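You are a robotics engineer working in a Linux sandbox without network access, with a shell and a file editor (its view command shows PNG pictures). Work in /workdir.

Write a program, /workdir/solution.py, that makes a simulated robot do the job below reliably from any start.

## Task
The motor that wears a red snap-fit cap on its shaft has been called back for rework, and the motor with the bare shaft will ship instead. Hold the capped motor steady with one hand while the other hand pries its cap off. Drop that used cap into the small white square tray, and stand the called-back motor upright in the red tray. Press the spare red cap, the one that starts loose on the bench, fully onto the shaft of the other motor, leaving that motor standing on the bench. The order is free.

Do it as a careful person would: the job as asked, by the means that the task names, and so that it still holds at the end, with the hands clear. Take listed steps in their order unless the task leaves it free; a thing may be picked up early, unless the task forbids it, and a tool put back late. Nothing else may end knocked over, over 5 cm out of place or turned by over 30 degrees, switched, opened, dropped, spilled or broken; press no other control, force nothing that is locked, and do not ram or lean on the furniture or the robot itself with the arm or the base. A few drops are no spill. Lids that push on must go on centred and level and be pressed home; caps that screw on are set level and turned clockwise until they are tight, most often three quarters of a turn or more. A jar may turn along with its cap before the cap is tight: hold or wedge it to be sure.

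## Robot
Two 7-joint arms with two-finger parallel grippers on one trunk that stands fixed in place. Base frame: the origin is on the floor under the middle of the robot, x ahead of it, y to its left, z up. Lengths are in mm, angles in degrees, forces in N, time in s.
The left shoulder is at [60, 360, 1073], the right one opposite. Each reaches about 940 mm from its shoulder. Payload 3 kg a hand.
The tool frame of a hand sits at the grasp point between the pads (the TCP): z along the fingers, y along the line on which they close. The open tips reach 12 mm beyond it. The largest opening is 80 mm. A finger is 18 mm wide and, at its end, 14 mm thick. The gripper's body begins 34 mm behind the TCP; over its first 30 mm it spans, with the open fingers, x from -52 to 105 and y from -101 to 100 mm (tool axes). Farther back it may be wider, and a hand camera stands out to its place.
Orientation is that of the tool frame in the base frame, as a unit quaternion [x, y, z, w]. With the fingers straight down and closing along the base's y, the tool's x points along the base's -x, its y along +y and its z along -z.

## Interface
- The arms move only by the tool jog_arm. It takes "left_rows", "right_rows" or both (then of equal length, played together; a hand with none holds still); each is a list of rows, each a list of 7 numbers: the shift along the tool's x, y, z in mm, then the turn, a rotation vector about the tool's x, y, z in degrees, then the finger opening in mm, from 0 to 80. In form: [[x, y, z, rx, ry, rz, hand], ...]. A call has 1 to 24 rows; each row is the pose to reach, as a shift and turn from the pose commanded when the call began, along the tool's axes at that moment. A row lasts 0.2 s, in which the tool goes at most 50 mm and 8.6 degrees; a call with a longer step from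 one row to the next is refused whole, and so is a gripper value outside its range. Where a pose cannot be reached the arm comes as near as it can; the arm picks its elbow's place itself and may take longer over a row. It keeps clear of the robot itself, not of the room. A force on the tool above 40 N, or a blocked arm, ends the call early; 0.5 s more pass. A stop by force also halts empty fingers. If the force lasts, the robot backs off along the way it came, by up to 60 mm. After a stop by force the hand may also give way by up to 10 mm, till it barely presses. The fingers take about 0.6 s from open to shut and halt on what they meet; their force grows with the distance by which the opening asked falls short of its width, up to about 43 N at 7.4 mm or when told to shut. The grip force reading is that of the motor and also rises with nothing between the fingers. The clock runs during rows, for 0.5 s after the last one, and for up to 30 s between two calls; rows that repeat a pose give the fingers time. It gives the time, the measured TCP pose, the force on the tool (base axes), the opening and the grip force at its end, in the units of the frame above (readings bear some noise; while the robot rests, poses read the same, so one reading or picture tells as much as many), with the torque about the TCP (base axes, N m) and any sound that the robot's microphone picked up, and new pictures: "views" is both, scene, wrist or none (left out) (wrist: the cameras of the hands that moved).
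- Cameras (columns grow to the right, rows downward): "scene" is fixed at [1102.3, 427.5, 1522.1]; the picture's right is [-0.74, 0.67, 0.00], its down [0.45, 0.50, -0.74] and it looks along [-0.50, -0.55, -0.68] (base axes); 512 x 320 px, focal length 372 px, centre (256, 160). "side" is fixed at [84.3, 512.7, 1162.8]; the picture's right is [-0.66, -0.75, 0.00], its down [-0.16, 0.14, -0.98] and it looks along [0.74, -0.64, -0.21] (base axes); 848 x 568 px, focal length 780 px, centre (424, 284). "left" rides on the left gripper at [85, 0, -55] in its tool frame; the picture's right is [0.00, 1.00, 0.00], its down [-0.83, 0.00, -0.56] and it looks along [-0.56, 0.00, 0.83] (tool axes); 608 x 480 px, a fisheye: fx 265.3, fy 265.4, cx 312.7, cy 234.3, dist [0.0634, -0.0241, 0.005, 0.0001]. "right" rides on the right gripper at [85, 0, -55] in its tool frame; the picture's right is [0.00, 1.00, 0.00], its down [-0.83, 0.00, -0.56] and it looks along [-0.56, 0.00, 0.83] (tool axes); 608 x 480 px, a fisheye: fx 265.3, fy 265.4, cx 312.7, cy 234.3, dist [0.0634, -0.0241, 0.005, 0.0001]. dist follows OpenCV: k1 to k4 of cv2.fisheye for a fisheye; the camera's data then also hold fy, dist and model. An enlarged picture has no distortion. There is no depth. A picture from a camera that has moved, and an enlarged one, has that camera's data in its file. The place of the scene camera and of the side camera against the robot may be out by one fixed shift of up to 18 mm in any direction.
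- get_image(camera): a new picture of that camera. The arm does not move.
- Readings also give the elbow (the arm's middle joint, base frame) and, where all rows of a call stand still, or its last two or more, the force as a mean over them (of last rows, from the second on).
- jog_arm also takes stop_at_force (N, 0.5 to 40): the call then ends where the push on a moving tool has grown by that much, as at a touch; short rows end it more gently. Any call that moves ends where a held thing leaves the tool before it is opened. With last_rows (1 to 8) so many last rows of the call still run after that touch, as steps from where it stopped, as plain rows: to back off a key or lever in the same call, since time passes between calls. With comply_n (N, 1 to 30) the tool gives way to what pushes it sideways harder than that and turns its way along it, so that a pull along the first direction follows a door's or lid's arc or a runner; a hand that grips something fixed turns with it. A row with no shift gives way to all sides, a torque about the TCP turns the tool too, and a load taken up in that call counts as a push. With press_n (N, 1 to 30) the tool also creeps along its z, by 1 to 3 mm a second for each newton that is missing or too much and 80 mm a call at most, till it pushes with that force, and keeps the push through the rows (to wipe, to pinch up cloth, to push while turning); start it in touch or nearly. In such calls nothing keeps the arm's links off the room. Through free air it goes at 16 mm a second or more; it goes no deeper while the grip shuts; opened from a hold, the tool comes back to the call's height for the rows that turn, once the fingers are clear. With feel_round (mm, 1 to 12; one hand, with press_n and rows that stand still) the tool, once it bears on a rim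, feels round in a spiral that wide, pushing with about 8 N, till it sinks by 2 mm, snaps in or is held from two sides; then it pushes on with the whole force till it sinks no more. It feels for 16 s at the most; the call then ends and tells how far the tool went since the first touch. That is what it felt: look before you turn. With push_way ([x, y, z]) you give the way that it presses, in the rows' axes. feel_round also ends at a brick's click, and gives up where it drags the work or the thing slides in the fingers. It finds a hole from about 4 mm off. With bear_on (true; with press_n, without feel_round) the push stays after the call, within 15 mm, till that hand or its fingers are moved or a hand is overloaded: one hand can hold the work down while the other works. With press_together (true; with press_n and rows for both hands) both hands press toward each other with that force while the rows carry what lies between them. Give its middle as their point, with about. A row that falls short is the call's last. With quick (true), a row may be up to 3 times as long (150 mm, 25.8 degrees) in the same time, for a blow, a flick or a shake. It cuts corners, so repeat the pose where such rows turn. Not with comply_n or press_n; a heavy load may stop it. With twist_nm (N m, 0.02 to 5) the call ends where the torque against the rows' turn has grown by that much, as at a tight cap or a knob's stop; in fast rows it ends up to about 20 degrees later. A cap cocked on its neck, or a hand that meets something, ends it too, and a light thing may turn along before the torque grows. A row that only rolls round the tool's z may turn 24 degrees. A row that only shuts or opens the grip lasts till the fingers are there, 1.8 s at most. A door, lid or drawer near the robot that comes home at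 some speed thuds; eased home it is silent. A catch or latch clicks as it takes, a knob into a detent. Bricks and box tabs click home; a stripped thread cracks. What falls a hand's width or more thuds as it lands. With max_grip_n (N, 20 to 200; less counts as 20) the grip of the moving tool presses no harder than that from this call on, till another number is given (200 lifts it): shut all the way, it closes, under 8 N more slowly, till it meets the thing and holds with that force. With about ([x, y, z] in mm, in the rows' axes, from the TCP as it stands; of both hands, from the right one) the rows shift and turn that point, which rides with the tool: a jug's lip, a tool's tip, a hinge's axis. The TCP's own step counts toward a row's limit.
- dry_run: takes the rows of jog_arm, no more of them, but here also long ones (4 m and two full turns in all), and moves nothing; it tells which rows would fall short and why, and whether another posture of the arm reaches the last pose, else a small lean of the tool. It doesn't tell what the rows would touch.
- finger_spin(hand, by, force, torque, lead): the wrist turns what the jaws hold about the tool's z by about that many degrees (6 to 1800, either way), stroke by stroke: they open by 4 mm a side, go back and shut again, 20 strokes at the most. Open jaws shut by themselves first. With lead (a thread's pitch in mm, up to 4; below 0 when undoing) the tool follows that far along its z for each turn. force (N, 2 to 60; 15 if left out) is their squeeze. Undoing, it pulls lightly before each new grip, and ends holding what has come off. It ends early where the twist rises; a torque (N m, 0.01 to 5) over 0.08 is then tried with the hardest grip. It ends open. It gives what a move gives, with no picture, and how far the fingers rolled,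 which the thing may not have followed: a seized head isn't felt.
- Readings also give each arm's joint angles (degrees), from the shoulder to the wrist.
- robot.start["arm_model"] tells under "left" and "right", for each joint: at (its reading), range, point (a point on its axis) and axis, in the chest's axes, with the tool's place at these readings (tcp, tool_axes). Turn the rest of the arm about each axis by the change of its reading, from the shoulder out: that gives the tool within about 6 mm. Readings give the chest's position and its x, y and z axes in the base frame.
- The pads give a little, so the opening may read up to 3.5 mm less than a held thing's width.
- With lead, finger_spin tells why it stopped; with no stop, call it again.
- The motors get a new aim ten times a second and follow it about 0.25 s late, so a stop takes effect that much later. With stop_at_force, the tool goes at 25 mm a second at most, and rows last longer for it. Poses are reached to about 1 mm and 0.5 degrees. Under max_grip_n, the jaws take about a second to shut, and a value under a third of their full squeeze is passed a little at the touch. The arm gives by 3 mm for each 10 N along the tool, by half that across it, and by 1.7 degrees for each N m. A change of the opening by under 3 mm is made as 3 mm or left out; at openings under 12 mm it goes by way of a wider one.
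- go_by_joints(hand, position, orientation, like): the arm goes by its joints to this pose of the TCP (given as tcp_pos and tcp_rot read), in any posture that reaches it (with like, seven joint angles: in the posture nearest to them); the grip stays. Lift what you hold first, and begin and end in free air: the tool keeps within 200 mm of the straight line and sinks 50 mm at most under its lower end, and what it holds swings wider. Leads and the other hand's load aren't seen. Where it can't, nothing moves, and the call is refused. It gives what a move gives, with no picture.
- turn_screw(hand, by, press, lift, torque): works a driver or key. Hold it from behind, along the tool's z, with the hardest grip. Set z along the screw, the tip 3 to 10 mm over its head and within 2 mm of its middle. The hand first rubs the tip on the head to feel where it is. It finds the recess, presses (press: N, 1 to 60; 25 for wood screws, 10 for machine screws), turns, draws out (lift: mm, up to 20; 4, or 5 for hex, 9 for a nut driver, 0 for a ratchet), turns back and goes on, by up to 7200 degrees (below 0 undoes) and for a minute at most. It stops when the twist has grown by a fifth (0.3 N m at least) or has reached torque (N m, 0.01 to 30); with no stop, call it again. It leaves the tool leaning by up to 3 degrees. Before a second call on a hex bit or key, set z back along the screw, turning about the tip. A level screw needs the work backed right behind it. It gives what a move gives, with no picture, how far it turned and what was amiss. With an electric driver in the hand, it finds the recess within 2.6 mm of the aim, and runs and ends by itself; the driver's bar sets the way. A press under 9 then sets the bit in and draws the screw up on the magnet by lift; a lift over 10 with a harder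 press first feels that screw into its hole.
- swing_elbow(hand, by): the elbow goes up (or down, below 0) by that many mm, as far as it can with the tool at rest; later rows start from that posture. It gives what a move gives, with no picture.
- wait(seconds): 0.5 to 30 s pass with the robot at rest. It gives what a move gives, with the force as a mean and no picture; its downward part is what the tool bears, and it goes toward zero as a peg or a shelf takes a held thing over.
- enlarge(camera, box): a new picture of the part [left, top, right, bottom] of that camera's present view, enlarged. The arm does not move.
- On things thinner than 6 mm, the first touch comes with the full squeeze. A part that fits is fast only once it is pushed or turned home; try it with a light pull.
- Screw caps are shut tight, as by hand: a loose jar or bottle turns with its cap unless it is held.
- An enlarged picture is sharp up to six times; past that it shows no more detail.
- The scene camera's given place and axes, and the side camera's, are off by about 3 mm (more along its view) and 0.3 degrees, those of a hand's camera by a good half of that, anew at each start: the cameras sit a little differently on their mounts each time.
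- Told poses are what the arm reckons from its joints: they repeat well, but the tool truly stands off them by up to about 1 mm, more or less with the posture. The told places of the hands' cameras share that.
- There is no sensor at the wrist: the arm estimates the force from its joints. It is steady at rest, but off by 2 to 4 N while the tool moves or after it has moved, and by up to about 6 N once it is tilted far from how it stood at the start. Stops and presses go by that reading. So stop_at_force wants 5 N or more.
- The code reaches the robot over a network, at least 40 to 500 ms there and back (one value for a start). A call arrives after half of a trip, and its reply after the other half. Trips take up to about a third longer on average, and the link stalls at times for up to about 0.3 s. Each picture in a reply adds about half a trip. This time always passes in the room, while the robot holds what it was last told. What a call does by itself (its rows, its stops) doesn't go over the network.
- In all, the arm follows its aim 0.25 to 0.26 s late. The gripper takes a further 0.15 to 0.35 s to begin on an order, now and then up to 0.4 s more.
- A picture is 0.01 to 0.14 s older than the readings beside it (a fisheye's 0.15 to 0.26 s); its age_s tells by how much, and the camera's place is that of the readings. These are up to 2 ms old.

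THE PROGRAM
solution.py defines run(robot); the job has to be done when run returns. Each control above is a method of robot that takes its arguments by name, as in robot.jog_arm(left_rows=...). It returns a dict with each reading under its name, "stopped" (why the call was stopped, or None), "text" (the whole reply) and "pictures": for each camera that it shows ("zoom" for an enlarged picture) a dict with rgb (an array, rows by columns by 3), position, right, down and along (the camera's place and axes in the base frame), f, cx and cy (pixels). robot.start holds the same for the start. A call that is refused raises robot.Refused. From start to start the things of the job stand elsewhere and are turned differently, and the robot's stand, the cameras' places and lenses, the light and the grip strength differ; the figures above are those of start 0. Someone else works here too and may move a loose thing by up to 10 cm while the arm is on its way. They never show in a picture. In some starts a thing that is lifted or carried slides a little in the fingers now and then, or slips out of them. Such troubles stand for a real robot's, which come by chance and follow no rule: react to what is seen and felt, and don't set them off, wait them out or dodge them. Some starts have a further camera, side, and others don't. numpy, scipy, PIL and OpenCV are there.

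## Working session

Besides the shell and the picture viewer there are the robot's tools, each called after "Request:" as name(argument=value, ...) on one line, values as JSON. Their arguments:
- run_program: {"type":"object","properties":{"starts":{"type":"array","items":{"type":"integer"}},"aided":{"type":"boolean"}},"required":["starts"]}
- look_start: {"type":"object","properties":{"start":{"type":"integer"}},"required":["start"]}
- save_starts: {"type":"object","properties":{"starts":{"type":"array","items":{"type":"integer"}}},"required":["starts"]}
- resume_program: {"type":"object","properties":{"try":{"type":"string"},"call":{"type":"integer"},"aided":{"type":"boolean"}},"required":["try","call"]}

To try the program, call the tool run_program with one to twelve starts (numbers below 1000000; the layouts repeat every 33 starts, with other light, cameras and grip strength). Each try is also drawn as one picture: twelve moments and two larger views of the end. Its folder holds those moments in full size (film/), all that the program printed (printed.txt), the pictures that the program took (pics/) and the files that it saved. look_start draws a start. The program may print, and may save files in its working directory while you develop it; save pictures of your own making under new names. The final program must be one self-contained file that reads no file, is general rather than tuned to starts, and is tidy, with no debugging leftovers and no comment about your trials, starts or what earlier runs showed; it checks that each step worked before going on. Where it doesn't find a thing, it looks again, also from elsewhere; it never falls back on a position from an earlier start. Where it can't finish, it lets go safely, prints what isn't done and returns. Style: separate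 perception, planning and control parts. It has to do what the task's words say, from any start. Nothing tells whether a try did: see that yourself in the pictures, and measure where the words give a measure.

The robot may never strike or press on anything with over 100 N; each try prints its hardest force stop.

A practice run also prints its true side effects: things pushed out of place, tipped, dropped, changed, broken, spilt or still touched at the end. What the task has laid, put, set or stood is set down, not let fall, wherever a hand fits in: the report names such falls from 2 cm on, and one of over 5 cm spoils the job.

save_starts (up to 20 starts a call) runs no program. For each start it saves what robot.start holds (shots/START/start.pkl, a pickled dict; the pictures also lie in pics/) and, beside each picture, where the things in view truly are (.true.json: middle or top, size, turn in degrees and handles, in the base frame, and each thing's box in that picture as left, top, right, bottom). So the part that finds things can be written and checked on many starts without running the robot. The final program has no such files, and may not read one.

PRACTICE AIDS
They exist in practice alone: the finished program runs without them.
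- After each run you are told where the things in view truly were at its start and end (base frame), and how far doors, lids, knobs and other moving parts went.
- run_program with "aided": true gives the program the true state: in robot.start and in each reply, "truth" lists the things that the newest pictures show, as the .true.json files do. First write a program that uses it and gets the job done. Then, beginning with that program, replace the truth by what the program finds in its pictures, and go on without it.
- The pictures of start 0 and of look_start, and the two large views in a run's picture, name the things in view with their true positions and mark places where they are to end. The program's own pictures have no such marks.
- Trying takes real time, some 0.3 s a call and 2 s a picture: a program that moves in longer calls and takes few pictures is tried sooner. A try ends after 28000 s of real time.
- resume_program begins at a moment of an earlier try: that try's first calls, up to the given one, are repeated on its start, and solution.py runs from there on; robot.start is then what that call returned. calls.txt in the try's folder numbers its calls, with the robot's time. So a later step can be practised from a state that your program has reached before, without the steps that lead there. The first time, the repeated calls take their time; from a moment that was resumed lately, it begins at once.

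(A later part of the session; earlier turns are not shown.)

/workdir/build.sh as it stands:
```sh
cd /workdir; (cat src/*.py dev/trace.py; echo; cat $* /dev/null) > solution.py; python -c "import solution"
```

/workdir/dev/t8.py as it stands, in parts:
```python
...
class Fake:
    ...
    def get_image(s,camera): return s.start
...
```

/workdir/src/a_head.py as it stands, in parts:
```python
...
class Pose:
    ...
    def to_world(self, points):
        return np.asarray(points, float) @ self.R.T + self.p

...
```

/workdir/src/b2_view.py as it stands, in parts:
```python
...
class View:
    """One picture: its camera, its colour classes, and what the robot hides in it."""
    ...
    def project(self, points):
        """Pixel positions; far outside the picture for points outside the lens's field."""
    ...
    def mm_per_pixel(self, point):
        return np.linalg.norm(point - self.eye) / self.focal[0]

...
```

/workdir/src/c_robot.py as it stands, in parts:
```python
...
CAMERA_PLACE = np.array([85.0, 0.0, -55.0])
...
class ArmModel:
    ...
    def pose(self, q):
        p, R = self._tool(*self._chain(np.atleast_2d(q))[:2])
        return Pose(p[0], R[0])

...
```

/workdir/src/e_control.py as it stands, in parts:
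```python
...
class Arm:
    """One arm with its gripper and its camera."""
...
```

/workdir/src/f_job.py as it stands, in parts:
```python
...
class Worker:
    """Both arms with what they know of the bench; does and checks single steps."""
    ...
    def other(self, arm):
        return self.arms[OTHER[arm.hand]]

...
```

View /workdir/runs/030_start176/film.png

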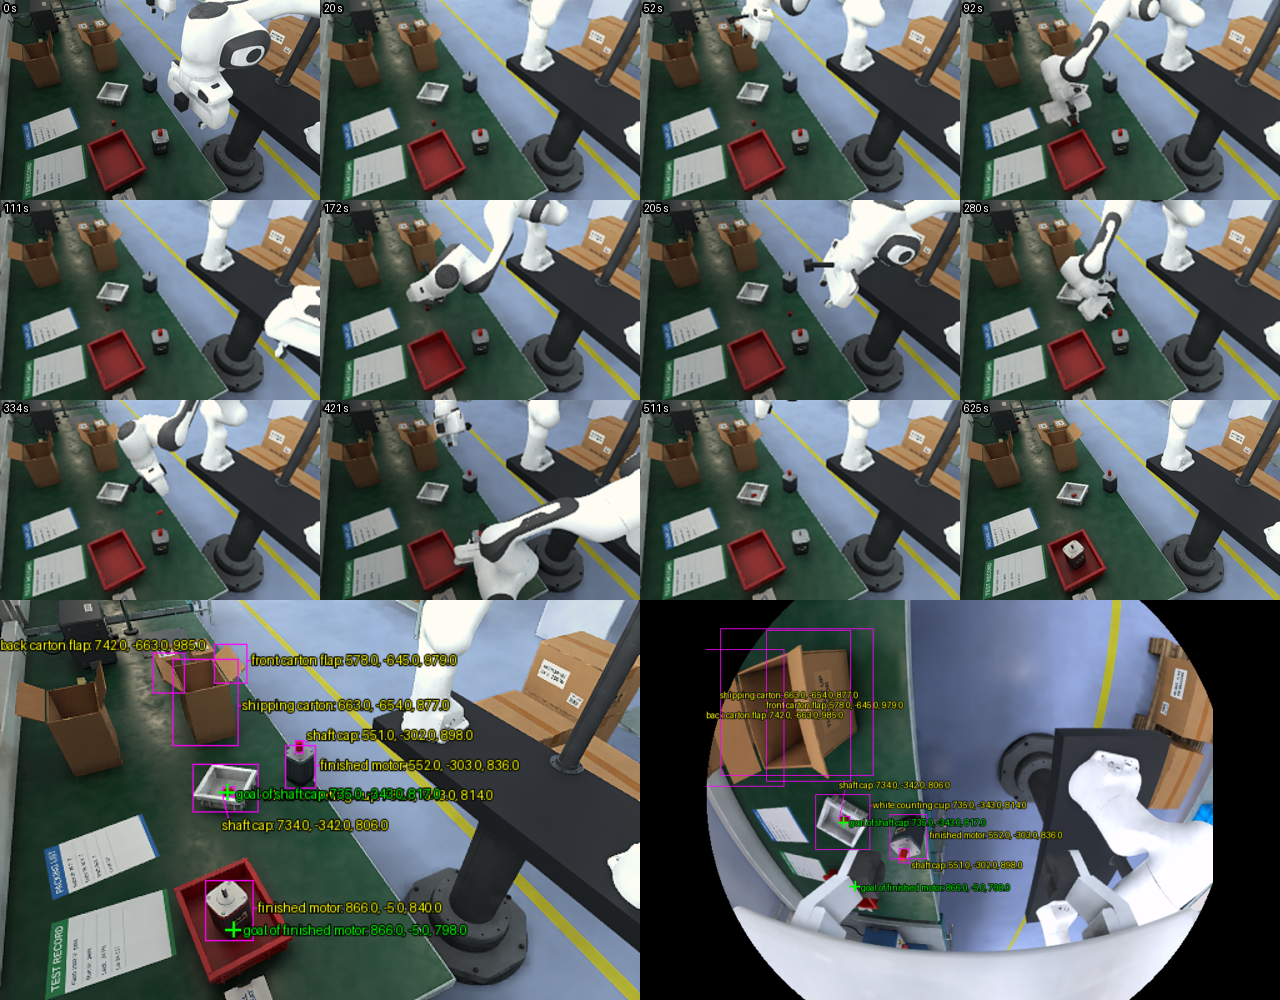

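Request:
run_program(starts=[180,181,182,183,184,185])

```text
start 180: the program ran to its end; ended at 466 s after 212 calls; force stops 0; side effects: none; picture: runs/031_start180/film.png
truly, at the start (base frame, mm): finished motor middle [712.0, 261.0, 852.0], turned 76.0 degrees; shaft cap middle [713.0, 261.0, 914.0], turned 76.0 degrees; white counting cup middle [906.0, -300.0, 830.0], turned -103.0 degrees; red rework tray top [843.0, 96.0, 814.0], turned -63.0 degrees; finished motor middle [678.0, -108.0, 852.0], turned -116.0 degrees; motor shaft middle [677.0, -108.0, 910.0], turned to -0.0 degrees (shut 0.0, open 360.0); front carton flap middle [718.0, -554.0, 1004.0], turned to 119.3 degrees (shut 0.0, open 150.0); shaft cap middle [860.0, -56.0, 822.0], turned 93.0 degrees; red rework tray middle [843.0, 96.0, 832.0], turned -63.0 degrees; blow-off box blow button middle [775.0, 569.0, 864.0], slid to -0.0 (shut 0.0, open 4.0); back carton flap middle [879.0, -546.0, 993.0], turned to 148.0 degrees (shut 0.0, open 150.0); desiccant sachet middle [904.0, 286.0, 814.0]; shipping carton middle [793.0, -550.0, 892.0], turned -87.0 degrees
truly, at the end (base frame, mm): finished motor middle [819.0, 113.0, 856.0], turned 59.0 degrees; shaft cap middle [931.0, -317.0, 822.0], turned -147.0 degrees; white counting cup middle [906.0, -300.0, 830.0], turned -103.0 degrees; red rework tray top [818.0, 115.0, 814.0], turned -61.0 degrees; finished motor middle [678.0, -108.0, 852.0], turned -116.0 degrees; front carton flap middle [718.0, -554.0, 1004.0], turned to 119.3 degrees (shut 0.0, open 150.0)
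truly, parts that move: motor shaft turns from 0 (shut) to 360 (open) degrees: -0 at the start, -169 to -0 on the way, 0 at the end; front carton flap turns from 0 (shut) to 150 (open) degrees: 119.3 at the start, 119.1 to 119.3 on the way, 119.3 at the end; blow-off box blow button slides from 0 (shut) to 4 (open) mm: -0 at the start, -0 to -0 on the way, -0 at the end; back carton flap turns from 0 (shut) to 150 (open) degrees: 148 at the start, 148 to 148 on the way, 148 at the end; packing bench left drawer slides from 0 (shut) to 340 (open) mm: 0 at the start, 0 to 0 on the way, 0 at the end; front carton flap turns from 0 (shut) to 150 (open) degrees: 119.3 at the start, 119.3 to 119.3 on the way, 119.3 at the end; back carton flap turns from 0 (shut) to 150 (open) degrees: 148 at the start, 148 to 148 on the way, 148 at the end; front carton flap turns from 0 (shut) to 150 (open) degrees: 119.1 at the start, 119.1 to 119.1 on the way, 119.1 at the end
Setback: stopped in row 20 (right hand): the held thing left the tool; the commanded pose is now the measured one
Setback: stopped in row 24 (left hand): the held thing left the tool; the commanded pose is now the measured one
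The job is done.

start 181: the program ran to its end; ended at 305 s after 135 calls; force stops 0; side effects: none; picture: runs/031_start181/film.png
truly, at the start (base frame, mm): finished motor middle [562.0, 415.0, 850.0], turned -156.0 degrees; shaft cap middle [562.0, 416.0, 912.0], turned -156.0 degrees; white counting cup middle [577.0, 75.0, 828.0], turned -77.0 degrees; red rework tray top [828.0, 410.0, 812.0], turned 176.0 degrees; finished motor middle [783.0, 121.0, 850.0], turned -159.0 degrees; front carton flap middle [573.0, -233.0, 1002.0], turned to 120.1 degrees (shut 0.0, open 150.0); back carton flap middle [726.0, -244.0, 1000.0], turned to 126.4 degrees (shut 0.0, open 150.0); motor shaft middle [783.0, 122.0, 908.0], turned to 0.0 degrees (shut 0.0, open 360.0); shipping carton middle [648.0, -238.0, 891.0], turned -94.0 degrees
truly, at the end (base frame, mm): finished motor middle [828.0, 409.0, 854.0], turned 86.0 degrees; shaft cap middle [580.0, 78.0, 820.0], turned -121.0 degrees; white counting cup middle [577.0, 75.0, 828.0], turned -77.0 degrees; red rework tray top [828.0, 410.0, 812.0], turned 176.0 degrees; finished motor middle [783.0, 121.0, 850.0], turned -159.0 degrees; motor carton middle [537.0, -631.0, 846.0], turned -94.0 degrees; passed stamp middle [550.0, -472.0, 845.0], turned -94.0 degrees; motor carton middle [657.0, -640.0, 846.0], turned -94.0 degrees; fragile stamp middle [639.0, -478.0, 845.0], turned -94.0 degrees; front carton flap middle [573.0, -233.0, 1002.0], turned to 120.1 degrees (shut 0.0, open 150.0)
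truly, parts that move: front carton flap turns from 0 (shut) to 150 (open) degrees: 120.1 at the start, 120.1 to 145.9 on the way, 120.1 at the end; back carton flap turns from 0 (shut) to 150 (open) degrees: 126.4 at the start, 126.4 to 126.4 on the way, 126.4 at the end; motor shaft turns from 0 (shut) to 360 (open) degrees: 0 at the start, 0 to 0 on the way, -0 at the end; front carton flap turns from 0 (shut) to 150 (open) degrees: 120.1 at the start, 120.1 to 120.1 on the way, 120.1 at the end; front carton flap turns from 0 (shut) to 150 (open) degrees: 145.9 at the start, 145.9 to 145.9 on the way, 145.9 at the end; packing bench left drawer slides from 0 (shut) to 340 (open) mm: 65.1 at the start, 65.1 to 65.1 on the way, 65.1 at the end; back carton flap turns from 0 (shut) to 150 (open) degrees: 126.4 at the start, 126.4 to 126.4 on the way, 126.4 at the end; back carton flap turns from 0 (shut) to 150 (open) degrees: 121.5 at the start, 121.5 to 121.5 on the way, 121.5 at the end
The job is done.

start 182: the program ran to its end; ended at 307 s after 129 calls; force stops 0; side effects: none; picture: runs/031_start182/film.png
truly, at the start (base frame, mm): finished motor middle [400.0, 610.0, 842.0], turned 105.0 degrees; shaft cap middle [401.0, 611.0, 904.0], turned 105.0 degrees; white counting cup middle [662.0, 278.0, 820.0], turned -44.0 degrees; red rework tray top [544.0, 704.0, 842.0], turned 134.0 degrees; finished motor middle [410.0, 485.0, 842.0], turned 76.0 degrees; motor shaft middle [411.0, 485.0, 900.0], turned to 0.0 degrees (shut 0.0, open 360.0); front carton flap middle [891.0, 59.0, 990.0], turned to 132.0 degrees (shut 0.0, open 150.0); red rework tray middle [543.0, 704.0, 824.0], turned 134.0 degrees; shaft cap middle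 [681.0, 533.0, 813.0], turned 133.0 degrees; packing bench left drawer middle [546.0, 557.0, 690.0], slid to 0.0 (shut 0.0, open 340.0)
truly, at the end (base frame, mm): finished motor middle [533.0, 391.0, 842.0], turned -31.0 degrees; shaft cap middle [654.0, 250.0, 817.0], turned -46.0 degrees; white counting cup middle [662.0, 278.0, 820.0], turned -44.0 degrees; red rework tray top [544.0, 704.0, 842.0], turned 134.0 degrees; finished motor middle [410.0, 485.0, 842.0], turned 76.0 degrees; shaft cap middle [411.0, 485.0, 904.0], turned -162.0 degrees; motor shaft middle [411.0, 485.0, 900.0], turned to 0.1 degrees (shut 0.0, open 360.0); motor shaft middle [532.0, 390.0, 900.0], turned to 1.8 degrees (shut 0.0, open 360.0); red rework tray middle [543.0, 704.0, 824.0], turned 134.0 degrees
truly, parts that move: motor shaft turns from 0 (shut) to 360 (open) degrees: 0 at the start, 0 to 0.1 on the way, 0.1 at the end; front carton flap turns from 0 (shut) to 150 (open) degrees: 132 at the start, 132 to 132 on the way, 132 at the end; packing bench left drawer slides from 0 (shut) to 340 (open) mm: 0 at the start, 0 to 0 on the way, 0 at the end; back carton flap turns from 0 (shut) to 150 (open) degrees: 135.3 at the start, 135.3 to 135.3 on the way, 135.3 at the end; blow-off box blow button slides from 0 (shut) to 4 (open) mm: -0 at the start, -0 to -0 on the way, -0 at the end; blow-off box power switch turns from 0 (shut) to 90 (open) degrees: 0 at the start, 0 to 0 on the way, 0 at the end; motor shaft turns from 0 (shut) to 360 (open) degrees: 1.8 at the start, 1.8 to 1.8 on the way, 1.8 at the end; motor shaft turns from 0 (shut) to 360 (open) degrees: 0.1 at the start, 0.1 to 0.1 on the way, 0.1 at the end
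Not done: the called-back motor has not been stood in the red tray; the red tray is not upright.

start 183: the program ran to its end; ended at 342 s after 150 calls; force stops 0; side effects: none; picture: runs/031_start183/film.png
truly, at the start (base frame, mm): finished motor middle [556.0, -407.0, 850.0], turned 154.0 degrees; shaft cap middle [557.0, -406.0, 912.0], turned 154.0 degrees; white counting cup middle [397.0, -921.0, 828.0], turned 43.0 degrees; red rework tray top [701.0, -535.0, 812.0], turned 140.0 degrees; finished motor middle [400.0, -527.0, 850.0], turned -88.0 degrees; motor shaft middle [399.0, -527.0, 908.0], turned to -0.0 degrees (shut 0.0, open 360.0); shaft cap middle [562.0, -640.0, 820.0], turned 50.0 degrees
truly, at the end (base frame, mm): finished motor middle [701.0, -535.0, 854.0], turned 141.0 degrees; shaft cap middle [408.0, -919.0, 824.0], turned -46.0 degrees; white counting cup middle [397.0, -921.0, 828.0], turned 43.0 degrees; red rework tray top [701.0, -535.0, 812.0], turned 140.0 degrees; finished motor middle [400.0, -528.0, 850.0], turned -88.0 degrees; shaft cap middle [399.0, -528.0, 912.0], turned 93.0 degrees; motor shaft middle [399.0, -528.0, 908.0], turned to 0.0 degrees (shut 0.0, open 360.0); motor shaft middle [702.0, -534.0, 912.0], turned to -0.3 degrees (shut 0.0, open 360.0); front carton flap middle [122.0, -913.0, 1001.0], turned to 121.0 degrees (shut 0.0, open 150.0)
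truly, parts that move: motor shaft turns from 0 (shut) to 360 (open) degrees: -0 at the start, -0 to -0 on the way, 0 at the end; front carton flap turns from 0 (shut) to 150 (open) degrees: 121 at the start, 121 to 121 on the way, 121 at the end; back carton flap turns from 0 (shut) to 150 (open) degrees: 135.3 at the start, 135.3 to 135.3 on the way, 135.3 at the end; front carton flap turns from 0 (shut) to 150 (open) degrees: 121 at the start, 121 to 121 on the way, 121 at the end; front carton flap turns from 0 (shut) to 150 (open) degrees: 143.1 at the start, 143.1 to 143.1 on the way, 143.1 at the end; packing bench left drawer slides from 0 (shut) to 340 (open) mm: 29.1 at the start, 29.1 to 29.1 on the way, 29.1 at the end; back carton flap turns from 0 (shut) to 150 (open) degrees: 135.3 at the start, 135.3 to 135.3 on the way, 135.3 at the end; back carton flap turns from 0 (shut) to 150 (open) degrees: 141.8 at the start, 141.8 to 141.8 on the way, 141.8 at the end
The job is done.

start 184: the program ran to its end; ended at 315 s after 143 calls; force stops 0; side effects: none; picture: runs/031_start184/film.png
truly, at the start (base frame, mm): finished motor middle [682.0, 211.0, 850.0], turned 60.0 degrees; shaft cap middle [683.0, 210.0, 912.0], turned 60.0 degrees; white counting cup middle [890.0, -264.0, 828.0], turned -147.0 degrees; red rework tray top [871.0, 136.0, 812.0], turned -177.0 degrees; finished motor middle [721.0, -237.0, 850.0], turned 52.0 degrees; motor shaft middle [722.0, -238.0, 908.0], turned to -0.0 degrees (shut 0.0, open 360.0); front carton flap middle [688.0, -532.0, 996.0], turned to 135.3 degrees (shut 0.0, open 150.0); back carton flap middle [850.0, -525.0, 999.0], turned to 129.3 degrees (shut 0.0, open 150.0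)
truly, at the end (base frame, mm): finished motor middle [847.0, 137.0, 854.0], turned 17.0 degrees; shaft cap middle [881.0, -274.0, 820.0], turned 46.0 degrees; white counting cup middle [890.0, -264.0, 828.0], turned -147.0 degrees; red rework tray top [871.0, 136.0, 812.0], turned -177.0 degrees; finished motor middle [721.0, -237.0, 850.0], turned 52.0 degrees; front carton flap middle [688.0, -532.0, 996.0], turned to 135.3 degrees (shut 0.0, open 150.0)
truly, parts that move: motor shaft turns from 0 (shut) to 360 (open) degrees: -0 at the start, -0 to -0 on the way, -0 at the end; front carton flap turns from 0 (shut) to 150 (open) degrees: 135.3 at the start, 121.4 to 135.3 on the way, 135.3 at the end; back carton flap turns from 0 (shut) to 150 (open) degrees: 129.3 at the start, 129.3 to 129.3 on the way, 129.3 at the end; packing bench left drawer slides from 0 (shut) to 340 (open) mm: 0 at the start, 0 to 0 on the way, 0 at the end; blow-off box blow button slides from 0 (shut) to 4 (open) mm: -0 at the start, -0 to -0 on the way, -0 at the end; blow-off box power switch turns from 0 (shut) to 90 (open) degrees: 0 at the start, 0 to 0 on the way, 0 at the end; front carton flap turns from 0 (shut) to 150 (open) degrees: 135.3 at the start, 135.3 to 135.3 on the way, 135.3 at the end; front carton flap turns from 0 (shut) to 150 (open) degrees: 121.4 at the start, 121.4 to 121.4 on the way, 121.4 at the end
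The job is done.

start 185: the program ran to its end; ended at 292 s after 139 calls; force stops 0; side effects: none; picture: runs/031_start185/film.png
truly, at the start (base frame, mm): finished motor middle [751.0, 237.0, 842.0], turned 63.0 degrees; shaft cap middle [752.0, 237.0, 904.0], turned 63.0 degrees; white counting cup middle [604.0, -406.0, 820.0], turned -101.0 degrees; red rework tray top [890.0, 46.0, 804.0], turned 177.0 degrees; finished motor middle [649.0, -244.0, 842.0], turned -24.0 degrees; motor shaft middle [648.0, -245.0, 900.0], turned to -0.0 degrees (shut 0.0, open 360.0); front carton flap middle [639.0, -600.0, 989.0], turned to 135.3 degrees (shut 0.0, open 150.0); shaft cap middle [840.0, -121.0, 813.0], turned 87.0 degrees; red rework tray middle [890.0, 46.0, 823.0], turned 177.0 degrees; desiccant sachet middle [920.0, 215.0, 805.0]; shipping carton middle [720.0, -605.0, 883.0], turned -93.0 degrees; back carton flap middle [805.0, -610.0, 985.0], turned to 145.3 degrees (shut 0.0, open 150.0)
truly, at the end (base frame, mm): finished motor middle [867.0, 48.0, 846.0], turned -3.0 degrees; shaft cap middle [602.0, -412.0, 812.0], turned 29.0 degrees; white counting cup middle [604.0, -406.0, 820.0], turned -101.0 degrees; red rework tray top [890.0, 46.0, 804.0], turned 177.0 degrees; finished motor middle [649.0, -244.0, 842.0], turned -24.0 degrees; front carton flap middle [639.0, -600.0, 989.0], turned to 135.3 degrees (shut 0.0, open 150.0); shipping carton middle [720.0, -605.0, 883.0], turned -93.0 degrees
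truly, parts that move: motor shaft turns from 0 (shut) to 360 (open) degrees: -0 at the start, -0.8 to -0 on the way, -0 at the end; front carton flap turns from 0 (shut) to 150 (open) degrees: 135.3 at the start, 135.3 to 135.3 on the way, 135.3 at the end; back carton flap turns from 0 (shut) to 150 (open) degrees: 145.3 at the start, 145.3 to 145.3 on the way, 145.3 at the end; packing bench left drawer slides from 0 (shut) to 340 (open) mm: 0 at the start, 0 to 0 on the way, 0 at the end; front carton flap turns from 0 (shut) to 150 (open) degrees: 135.3 at the start, 135.3 to 135.3 on the way, 135.3 at the end; front carton flap turns from 0 (shut) to 150 (open) degrees: 143.4 at the start, 143.4 to 143.4 on the way, 143.4 at the end; blow-off box blow button slides from 0 (shut) to 4 (open) mm: -0 at the start, -0 to -0 on the way, -0 at the end; blow-off box power switch turns from 0 (shut) to 90 (open) degrees: 0 at the start, 0 to 0 on the way, 0 at the end
The job is done.
```

View /workdir/runs/031_start180/film.png

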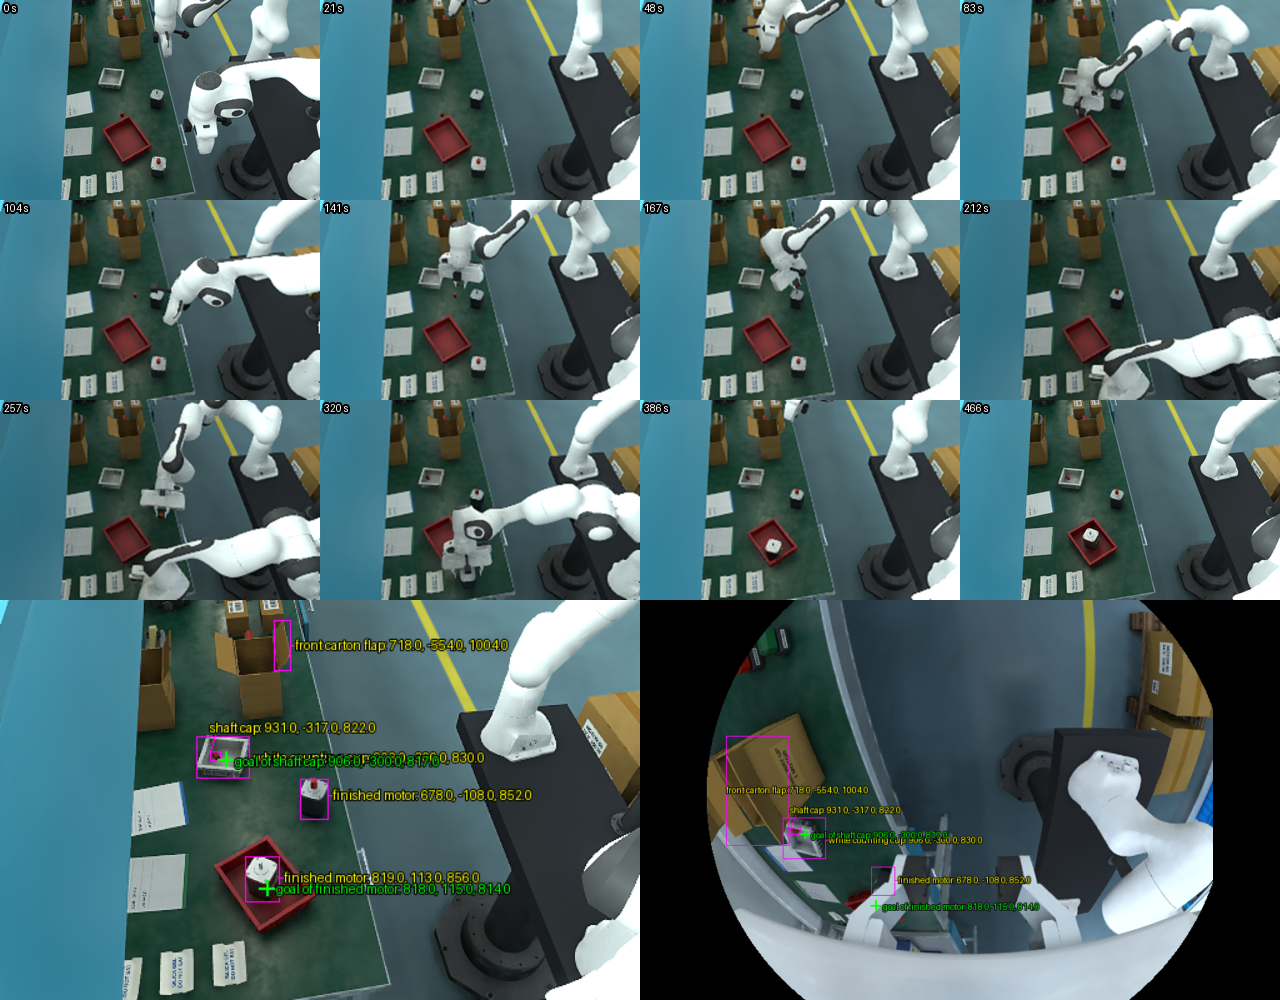

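```bash
cd /workdir && ls runs/031_start180/pics | grep png | tr '\n' ' '
```

```text
000_left.png 000_right.png 000_scene.png 000_side.png 001_left.png 002_right.png 003_scene.png 004_side.png 012_left.png 017_right.png 020_right.png 024_right.png 027_right.png 032_right.png 039_right.png 041_right.png 042_zoom.png 059_left.png 064_right.png 067_right.png 071_right.png 074_right.png 078_right.png 083_right.png 086_right.png 087_zoom.png 093_right.png 096_right.png 097_zoom.png 099_right.png 100_zoom.png 119_left.png 121_left.png 122_zoom.png 130_right.png 133_right.png 134_zoom.png 144_right.png 146_right.png 149_right.png 162_left.png 165_left.png 169_left.png 171_left.png 172_zoom.png 186_left.png 190_right.png 193_right.png 197_right.png 200_right.png 203_right.png 210_left.png 212_left.png 213_zoom.png 219_left.png 229_left.png 234_right.png 237_right.png 240_right.png 243_right.png 246_right.png 
```

Request:
run_program(starts=[186,187,188,189,190,191])

```text
start 186: the program ran to its end; ended at 328 s after 146 calls; force stops 0; side effects: none; picture: runs/032_start186/film.png
truly, at the start (base frame, mm): finished motor middle [385.0, 818.0, 840.0], turned 43.0 degrees; shaft cap middle [386.0, 818.0, 902.0], turned 43.0 degrees; white counting cup middle [730.0, 409.0, 818.0], turned -91.0 degrees; red rework tray top [541.0, 796.0, 802.0], turned -130.0 degrees; finished motor middle [337.0, 643.0, 840.0], turned -35.0 degrees; blow-off box blow button middle [129.0, 1020.0, 852.0], slid to -0.0 (shut 0.0, open 4.0); motor shaft middle [337.0, 643.0, 898.0], turned to -0.0 degrees (shut 0.0, open 360.0); blow-off box power switch middle [62.0, 1068.0, 852.0], turned to 0.0 degrees (shut 0.0, open 90.0)
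truly, at the end (base frame, mm): finished motor middle [542.0, 797.0, 844.0], turned -25.0 degrees; shaft cap middle [729.0, 398.0, 810.0], turned -28.0 degrees; white counting cup middle [730.0, 409.0, 818.0], turned -91.0 degrees; red rework tray top [541.0, 796.0, 802.0], turned -130.0 degrees; finished motor middle [337.0, 644.0, 840.0], turned -35.0 degrees; shaft cap middle [337.0, 643.0, 902.0], turned -146.0 degrees; motor shaft middle [337.0, 643.0, 898.0], turned to 0.0 degrees (shut 0.0, open 360.0); motor shaft middle [542.0, 796.0, 902.0], turned to 0.0 degrees (shut 0.0, open 360.0); red rework tray middle [541.0, 796.0, 821.0], turned -130.0 degrees
truly, parts that move: blow-off box blow button slides from 0 (shut) to 4 (open) mm: -0 at the start, -0 to -0 on the way, -0 at the end; motor shaft turns from 0 (shut) to 360 (open) degrees: -0 at the start, -0 to -0 on the way, 0 at the end; blow-off box power switch turns from 0 (shut) to 90 (open) degrees: 0 at the start, 0 to 0 on the way, 0 at the end; packing bench left drawer slides from 0 (shut) to 340 (open) mm: 66.3 at the start, 66.3 to 66.3 on the way, 66.3 at the end; front carton flap turns from 0 (shut) to 150 (open) degrees: 128.7 at the start, 128.7 to 128.7 on the way, 128.7 at the end; back carton flap turns from 0 (shut) to 150 (open) degrees: 135.3 at the start, 135.3 to 135.3 on the way, 135.3 at the end; front carton flap turns from 0 (shut) to 150 (open) degrees: 125 at the start, 125 to 125 on the way, 125 at the end; front carton flap turns from 0 (shut) to 150 (open) degrees: 128.7 at the start, 128.7 to 128.7 on the way, 128.7 at the end
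The job is done.

start 187: the program ran to its end; ended at 287 s after 132 calls; force stops 0; side effects: none; picture: runs/032_start187/film.png
truly, at the start (base frame, mm): finished motor middle [787.0, 162.0, 851.0], turned -11.0 degrees; shaft cap middle [787.0, 161.0, 913.0], turned -11.0 degrees; white counting cup middle [833.0, -270.0, 829.0], turned 61.0 degrees; red rework tray top [908.0, -11.0, 813.0], turned 73.0 degrees; finished motor middle [647.0, -191.0, 851.0], turned 172.0 degrees; motor shaft middle [647.0, -190.0, 909.0], turned to -0.0 degrees (shut 0.0, open 360.0); front carton flap middle [659.0, -629.0, 997.0], turned to 138.5 degrees (shut 0.0, open 150.0)
truly, at the end (base frame, mm): finished motor middle [898.0, -9.0, 855.0], turned -107.0 degrees; shaft cap middle [832.0, -282.0, 821.0], turned 30.0 degrees; white counting cup middle [833.0, -270.0, 829.0], turned 61.0 degrees; red rework tray top [908.0, -11.0, 813.0], turned 73.0 degrees; finished motor middle [647.0, -191.0, 851.0], turned 172.0 degrees; front carton flap middle [659.0, -629.0, 997.0], turned to 138.5 degrees (shut 0.0, open 150.0)
truly, parts that move: motor shaft turns from 0 (shut) to 360 (open) degrees: -0 at the start, -0 to 0.9 on the way, 0.9 at the end; front carton flap turns from 0 (shut) to 150 (open) degrees: 138.5 at the start, 138.5 to 138.5 on the way, 138.5 at the end; back carton flap turns from 0 (shut) to 150 (open) degrees: 135.3 at the start, 135.3 to 135.3 on the way, 135.3 at the end; packing bench left drawer slides from 0 (shut) to 340 (open) mm: 0 at the start, 0 to 0 on the way, 0 at the end; blow-off box blow button slides from 0 (shut) to 4 (open) mm: -0 at the start, -0 to -0 on the way, -0 at the end; blow-off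 box power switch turns from 0 (shut) to 90 (open) degrees: 0 at the start, 0 to 0 on the way, 0 at the end; front carton flap turns from 0 (shut) to 150 (open) degrees: 138.5 at the start, 138.5 to 138.5 on the way, 138.5 at the end; front carton flap turns from 0 (shut) to 150 (open) degrees: 131.4 at the start, 131.4 to 131.4 on the way, 131.4 at the end
The job is done.

start 188: the program ran to its end; ended at 375 s after 166 calls; force stops 0; side effects: none; picture: runs/032_start188/film.png
truly, at the start (base frame, mm): finished motor middle [838.0, 193.0, 835.0], turned -18.0 degrees; shaft cap middle [838.0, 192.0, 897.0], turned -18.0 degrees; white counting cup middle [826.0, -405.0, 813.0], turned 70.0 degrees; red rework tray top [901.0, 8.0, 797.0], turned 31.0 degrees; finished motor middle [645.0, 51.0, 835.0], turned 63.0 degrees; motor shaft middle [646.0, 51.0, 893.0], turned to -0.0 degrees (shut 0.0, open 360.0); blow-off box blow button middle [833.0, 489.0, 847.0], slid to -0.0 (shut 0.0, open 4.0)
truly, at the end (base frame, mm): finished motor middle [880.0, -8.0, 839.0], turned 106.0 degrees; shaft cap middle [823.0, -402.0, 805.0], turned 11.0 degrees; white counting cup middle [826.0, -405.0, 813.0], turned 70.0 degrees; red rework tray top [902.0, 8.0, 797.0], turned 31.0 degrees; finished motor middle [644.0, 51.0, 835.0], turned 63.0 degrees; front carton flap middle [651.0, -621.0, 982.0], turned to 135.3 degrees (shut 0.0, open 150.0)
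truly, parts that move: motor shaft turns from 0 (shut) to 360 (open) degrees: -0 at the start, -0.2 to -0 on the way, 0 at the end; blow-off box blow button slides from 0 (shut) to 4 (open) mm: -0 at the start, -0 to -0 on the way, -0 at the end; front carton flap turns from 0 (shut) to 150 (open) degrees: 135.3 at the start, 135.3 to 135.3 on the way, 135.3 at the end; back carton flap turns from 0 (shut) to 150 (open) degrees: 143.2 at the start, 143.2 to 143.2 on the way, 143.2 at the end; packing bench left drawer slides from 0 (shut) to 340 (open) mm: 0 at the start, 0 to 0 on the way, 0 at the end; blow-off box power switch turns from 0 (shut) to 90 (open) degrees: 0 at the start, 0 to 0 on the way, 0 at the end; front carton flap turns from 0 (shut) to 150 (open) degrees: 135.3 at the start, 135.3 to 135.3 on the way, 135.3 at the end; front carton flap turns from 0 (shut) to 150 (open) degrees: 120.5 at the start, 120.5 to 120.5 on the way, 120.5 at the end
The job is done.

start 189: the program ran to its end; ended at 486 s after 249 calls; force stops 0; side effects: none; picture: runs/032_start189/film.png
truly, at the start (base frame, mm): finished motor middle [713.0, 123.0, 851.0], turned 33.0 degrees; shaft cap middle [713.0, 122.0, 913.0], turned 33.0 degrees; white counting cup middle [698.0, -363.0, 829.0], turned -155.0 degrees; red rework tray top [900.0, 55.0, 813.0], turned -167.0 degrees; finished motor middle [626.0, -167.0, 851.0], turned -117.0 degrees; motor shaft middle [625.0, -167.0, 909.0], turned to 0.0 degrees (shut 0.0, open 360.0); red rework tray middle [900.0, 55.0, 831.0], turned -167.0 degrees; desiccant sachet middle [918.0, 205.0, 813.0]; front carton flap middle [669.0, -625.0, 993.0], turned to 145.6 degrees (shut 0.0,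 open 150.0); packing bench left drawer middle [774.0, -27.0, 698.0], slid to 0.0 (shut 0.0, open 340.0); blow-off box blow button middle [811.0, 491.0, 863.0], slid to -0.0 (shut 0.0, open 4.0)
truly, at the end (base frame, mm): finished motor middle [875.0, 50.0, 855.0], turned 43.0 degrees; shaft cap middle [698.0, -363.0, 825.0], turned -15.0 degrees; white counting cup middle [699.0, -368.0, 829.0], turned -158.0 degrees; red rework tray top [900.0, 55.0, 813.0], turned -167.0 degrees; finished motor middle [627.0, -167.0, 851.0], turned -117.0 degrees; front carton flap middle [669.0, -625.0, 993.0], turned to 145.6 degrees (shut 0.0, open 150.0)
truly, parts that move: motor shaft turns from 0 (shut) to 360 (open) degrees: 0 at the start, 0 to 0 on the way, -0 at the end; front carton flap turns from 0 (shut) to 150 (open) degrees: 145.6 at the start, 145.6 to 145.6 on the way, 145.6 at the end; packing bench left drawer slides from 0 (shut) to 340 (open) mm: 0 at the start, 0 to 0 on the way, 0 at the end; blow-off box blow button slides from 0 (shut) to 4 (open) mm: -0 at the start, -0 to -0 on the way, -0 at the end; back carton flap turns from 0 (shut) to 150 (open) degrees: 135.3 at the start, 135.3 to 135.3 on the way, 135.3 at the end; blow-off box power switch turns from 0 (shut) to 90 (open) degrees: 0 at the start, 0 to 0 on the way, 0 at the end; front carton flap turns from 0 (shut) to 150 (open) degrees: 145.6 at the start, 145.6 to 145.6 on the way, 145.6 at the end; front carton flap turns from 0 (shut) to 150 (open) degrees: 120.7 at the start, 120.7 to 120.7 on the way, 120.7 at the end
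Setback: stopped in row 20 (right hand): the held thing left the tool; the commanded pose is now the measured one
Setback: stopped in row 5 (left hand): the held thing left the tool; the commanded pose is now the measured one
Setback: stopped in row 5 (left hand): the held thing left the tool; the commanded pose is now the measured one
The job is done.

start 190: the program ran to its end; ended at 321 s after 137 calls; force stops 0; side effects: none; picture: runs/032_start190/film.png
truly, at the start (base frame, mm): finished motor middle [756.0, 216.0, 834.0], turned -28.0 degrees; shaft cap middle [756.0, 215.0, 896.0], turned -28.0 degrees; white counting cup middle [663.0, -321.0, 812.0], turned 33.0 degrees; red rework tray top [897.0, 84.0, 796.0], turned 178.0 degrees; finished motor middle [687.0, -1.0, 834.0], turned -81.0 degrees; motor shaft middle [686.0, -1.0, 892.0], turned to -0.0 degrees (shut 0.0, open 360.0); blow-off box blow button middle [814.0, 545.0, 846.0], slid to -0.0 (shut 0.0, open 4.0); shaft cap middle [852.0, -85.0, 805.0], turned 88.0 degrees; front carton flap middle [664.0, -570.0, 978.0], turned to 142.3 degrees (shut 0.0, open 150.0)
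truly, at the end (base frame, mm): finished motor middle [895.0, 83.0, 838.0], turned -92.0 degrees; shaft cap middle [667.0, -320.0, 804.0], turned 74.0 degrees; white counting cup middle [663.0, -321.0, 812.0], turned 33.0 degrees; red rework tray top [897.0, 84.0, 796.0], turned 178.0 degrees; finished motor middle [687.0, -1.0, 834.0], turned -81.0 degrees; front carton flap middle [664.0, -570.0, 978.0], turned to 142.3 degrees (shut 0.0, open 150.0)
truly, parts that move: motor shaft turns from 0 (shut) to 360 (open) degrees: -0 at the start, -0 to -0 on the way, -0 at the end; blow-off box blow button slides from 0 (shut) to 4 (open) mm: -0 at the start, -0 to -0 on the way, -0 at the end; front carton flap turns from 0 (shut) to 150 (open) degrees: 142.3 at the start, 142.3 to 142.3 on the way, 142.3 at the end; back carton flap turns from 0 (shut) to 150 (open) degrees: 144.9 at the start, 144.9 to 144.9 on the way, 144.9 at the end; packing bench left drawer slides from 0 (shut) to 340 (open) mm: 0 at the start, 0 to 0 on the way, 0 at the end; blow-off box power switch turns from 0 (shut) to 90 (open) degrees: 0 at the start, 0 to 0 on the way, 0 at the end; back carton flap turns from 0 (shut) to 150 (open) degrees: 144.9 at the start, 144.9 to 144.9 on the way, 144.9 at the end; front carton flap turns from 0 (shut) to 150 (open) degrees: 142.3 at the start, 142.3 to 142.3 on the way, 142.3 at the end
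The job is done.

start 191: the program ran to its end; ended at 395 s after 159 calls; force stops 2, the hardest at 42 N; side effects: ship motor/cap on the floor; picture: runs/032_start191/film.png
truly, at the start (base frame, mm): finished motor middle [729.0, 201.0, 836.0], turned -83.0 degrees; shaft cap middle [728.0, 201.0, 898.0], turned -83.0 degrees; white counting cup middle [732.0, -431.0, 814.0], turned 16.0 degrees; red rework tray top [894.0, 54.0, 798.0], turned -10.0 degrees; finished motor middle [625.0, -72.0, 836.0], turned -78.0 degrees; motor shaft middle [624.0, -72.0, 893.0], turned to 0.0 degrees (shut 0.0, open 360.0); front carton flap middle [650.0, -622.0, 979.0], turned to 143.5 degrees (shut 0.0, open 150.0); red rework tray middle [894.0, 54.0, 816.0], turned -10.0 degrees; desiccant sachet middle [923.0, 196.0, 798.0]; blow-off box blow button middle [821.0, 490.0, 848.0], slid to -0.0 (shut 0.0, open 4.0)
truly, at the end (base frame, mm): finished motor middle [869.0, 59.0, 840.0], turned -69.0 degrees; shaft cap middle [954.0, 996.0, 2.0], turned 172.0 degrees; white counting cup middle [732.0, -431.0, 814.0], turned 16.0 degrees; finished motor middle [626.0, -72.0, 836.0], turned -78.0 degrees; front carton flap middle [650.0, -622.0, 979.0], turned to 143.5 degrees (shut 0.0, open 150.0)
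truly, parts that move: motor shaft turns from 0 (shut) to 360 (open) degrees: 0 at the start, -0.2 to 0 on the way, -0 at the end; front carton flap turns from 0 (shut) to 150 (open) degrees: 143.5 at the start, 143.5 to 143.5 on the way, 143.5 at the end; blow-off box blow button slides from 0 (shut) to 4 (open) mm: -0 at the start, -0 to -0 on the way, -0 at the end; packing bench left drawer slides from 0 (shut) to 340 (open) mm: 0 at the start, 0 to 0 on the way, 0 at the end; blow-off box power switch turns from 0 (shut) to 90 (open) degrees: 0 at the start, 0 to 0 on the way, 0 at the end; front carton flap turns from 0 (shut) to 150 (open) degrees: 143.5 at the start, 143.5 to 143.5 on the way, 143.5 at the end; back carton flap turns from 0 (shut) to 150 (open) degrees: 135.3 at the start, 135.3 to 135.3 on the way, 135.3 at the end; front carton flap turns from 0 (shut) to 150 (open) degrees: 128.8 at the start, 128.8 to 128.8 on the way, 128.8 at the end
Setback: stopped in row 5 (right hand): the force on the tool passed its limit at 42 N (the readings are from after the stop) (hand on the other arm); the commanded pose is now the measured one
Setback: stopped in row 4 (right hand): the force on the tool passed its limit at 42 N (the readings are from after the stop) (hand on the other arm); the commanded pose is now the measured one
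Setback: the left hand fell short by 22 mm
Not done: the used cap is not in the white tray.
```

View /workdir/runs/032_start191/film.png

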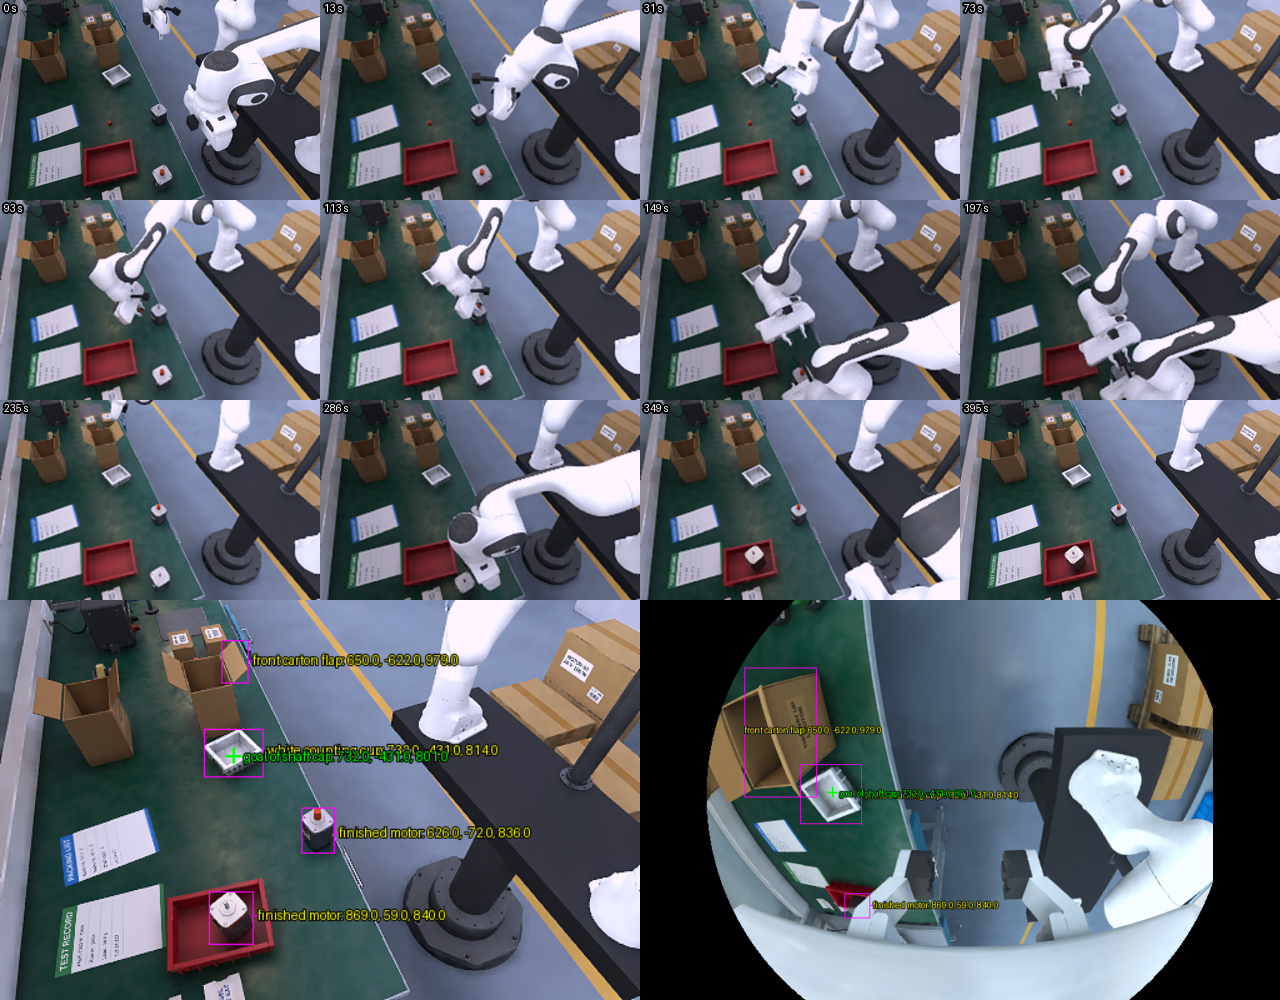

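```bash
cd /workdir && ls runs/032_start191/pics | grep png | tr '\n' ' '; sed -n 56,112p runs/032_start191/calls.txt | awk '{printf "%s:%s:%s ", $1,$2,$4}'
```

```text
000_left.png 000_right.png 000_scene.png 000_side.png 001_left.png 002_right.png 003_scene.png 004_side.png 011_left.png 017_right.png 021_right.png 024_right.png 028_right.png 032_right.png 039_right.png 041_right.png 042_zoom.png 050_right.png 052_right.png 053_zoom.png 056_right.png 057_zoom.png 076_left.png 078_left.png 079_zoom.png 088_right.png 090_right.png 091_zoom.png 115_left.png 121_right.png 124_right.png 127_right.png 130_right.png 134_right.png 140_left.png 142_left.png 148_left.png 150_left.png 151_zoom.png 158_left.png 160_left.png 171_left.png 176_right.png 180_right.png 183_right.png 186_right.png 189_right.png 56:123.6:go_by_joints 57:126.8:go_by_joints 58:129.9:go_by_joints 59:131.2:wait 60:131.4:get_image 61:133.8:jog_arm 62:134.0:get_image 63:134.5:enlarge 64:135.9:jog_arm 65:140.7:jog_arm 66:142.4:jog_arm 67:145.5:go_by_joints 68:148.6:go_by_joints 69:149.8:wait 70:150.0:get_image 71:152.2:jog_arm 72:152.5:get_image 73:153.0:enlarge 74:154.3:jog_arm 75:159.1:jog_arm 76:160.8:jog_arm 77:164.8:jog_arm 78:182.8:jog_arm 79:196.9:jog_arm 80:201.1:jog_arm 81:202.8:jog_arm 82:204.4:jog_arm 83:206.3:jog_arm 84:209.1:jog_arm 85:212.3:go_by_joints 86:215.4:go_by_joints 87:218.8:go_by_joints 88:221.9:go_by_joints 89:224.5:go_by_joints 90:227.0:go_by_joints 91:228.2:wait 92:228.5:get_image 93:231.1:go_by_joints 94:232.9:go_by_joints 95:235.4:go_by_joints 96:236.6:wait 97:236.9:get_image 98:238.5:go_by_joints 99:239.7:wait 100:239.9:get_image 101:241.5:go_by_joints 102:242.7:wait 103:243.1:get_image 104:244.6:go_by_joints 105:245.9:wait 106:246.1:get_image 107:248.4:go_by_joints 108:249.7:wait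 109:250.0:get_image 110:271.0:go_by_joints 111:273.0:go_by_joints 112:275.0:go_by_joints 
```

```bash
cd /workdir && cat > dev/e11.py <<'EOF'


_jog0=Arm._jog; _W=[]
_init0=Worker.__init__
def _init(self,robot): _init0(self,robot); _W.append(self)
Worker.__init__=_init
def _jog(self,poses,**o):
    w=_W[0]; ot=w.other(self); q0=self.joints; a0=self.aim; ob=ot.balls
    st=_jog0(self,poses,**o)
    if self.load=='used':
        pickle.dump(dict(st=st,q0=q0,q1=self.joints,oq=ot.joints,ob=ob,mb=self.balls,a0=(a0.p,a0.R),now=(self.pose.p,self.pose.R),op=(ot.pose.p,ot.pose.R),poses=[(p.p,p.R) for p in poses],way=[(p.p,p.R) for p in self.way_out],start={k:v for k,v in self.robot.start.items() if k!='pictures'}),open('hit.pkl','wb'))
        print(st)
        for c in ('scene','side'):
            if c in self.robot.start['pictures']:
                v=View(self.robot.get_image(camera=c)['pictures'][c],np.zeros((0,4))); uv=v.project(self.pose.to_world(CAMERA_PLACE)); h=200/v.mm_per_pixel(self.pose.p)
                self.robot.enlarge(camera=c,box=np.clip([uv-h,uv+h],0,v.size).astype(int).ravel().tolist())
        self.robot.get_image(camera='left'); self.robot.get_image(camera='right')
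        raise SystemExit
    return st
Arm._jog=_jog
EOF
sh build.sh dev/e11.py
```

```text
(no output)
```

Request:
run_program(starts=[191], aided=true)

```text
start 191: the program ran to its end; ended at 191 s after 84 calls; force stops 1, the hardest at 43 N; side effects: ship motor is still touched; ship motor/cap is still touched; picture: runs/033_start191/film.png
truly, at the start (base frame, mm): finished motor middle [729.0, 201.0, 836.0], turned -83.0 degrees; shaft cap middle [728.0, 201.0, 898.0], turned -83.0 degrees; white counting cup middle [732.0, -431.0, 814.0], turned 16.0 degrees; red rework tray top [894.0, 54.0, 798.0], turned -10.0 degrees; finished motor middle [625.0, -72.0, 836.0], turned -78.0 degrees; motor shaft middle [624.0, -72.0, 893.0], turned to 0.0 degrees (shut 0.0, open 360.0); front carton flap middle [650.0, -622.0, 979.0], turned to 143.5 degrees (shut 0.0, open 150.0); red rework tray middle [894.0, 54.0, 816.0], turned -10.0 degrees; desiccant sachet middle [923.0, 196.0, 798.0]; blow-off box blow button middle [821.0, 490.0, 848.0], slid to -0.0 (shut 0.0, open 4.0)
truly, at the end (base frame, mm): finished motor middle [731.0, 198.0, 849.0], turned -83.0 degrees; shaft cap middle [726.0, 199.0, 960.0], turned -83.0 degrees; white counting cup middle [732.0, -431.0, 814.0], turned 16.0 degrees; red rework tray top [894.0, 54.0, 798.0], turned -10.0 degrees; finished motor middle [626.0, -72.0, 836.0], turned -78.0 degrees; motor shaft middle [729.0, 199.0, 907.0], turned to 0.0 degrees (shut 0.0, open 360.0); desiccant sachet middle [923.0, 196.0, 798.0]; red rework tray middle [894.0, 54.0, 816.0], turned -10.0 degrees; shaft cap middle [625.0, -72.0, 898.0], turned 151.0 degrees; packing bench left drawer middle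 [770.0, -27.0, 683.0], slid to 0.0 (shut 0.0, open 340.0); desiccant sachet middle [1033.0, 191.0, 798.0]; blow-off box power switch middle [818.0, 572.0, 848.0], turned to 0.0 degrees (shut 0.0, open 90.0); desiccant sachet middle [1143.0, 186.0, 798.0]
truly, parts that move: motor shaft turns from 0 (shut) to 360 (open) degrees: 0 at the start, 0 to 0 on the way, 0 at the end; front carton flap turns from 0 (shut) to 150 (open) degrees: 143.5 at the start, 143.5 to 143.5 on the way, 143.5 at the end; blow-off box blow button slides from 0 (shut) to 4 (open) mm: -0 at the start, -0 to -0 on the way, -0 at the end; packing bench left drawer slides from 0 (shut) to 340 (open) mm: 0 at the start, 0 to 0 on the way, 0 at the end; blow-off box power switch turns from 0 (shut) to 90 (open) degrees: 0 at the start, 0 to 0 on the way, 0 at the end; front carton flap turns from 0 (shut) to 150 (open) degrees: 143.5 at the start, 143.5 to 143.5 on the way, 143.5 at the end; back carton flap turns from 0 (shut) to 150 (open) degrees: 135.3 at the start, 135.3 to 135.3 on the way, 135.3 at the end; front carton flap turns from 0 (shut) to 150 (open) degrees: 128.8 at the start, 128.8 to 128.8 on the way, 128.8 at the end
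stopped in row 5 (right hand): the force on the tool passed its limit at 43 N (the readings are from after the stop) (hand on the other arm); the commanded pose is now the measured one
```

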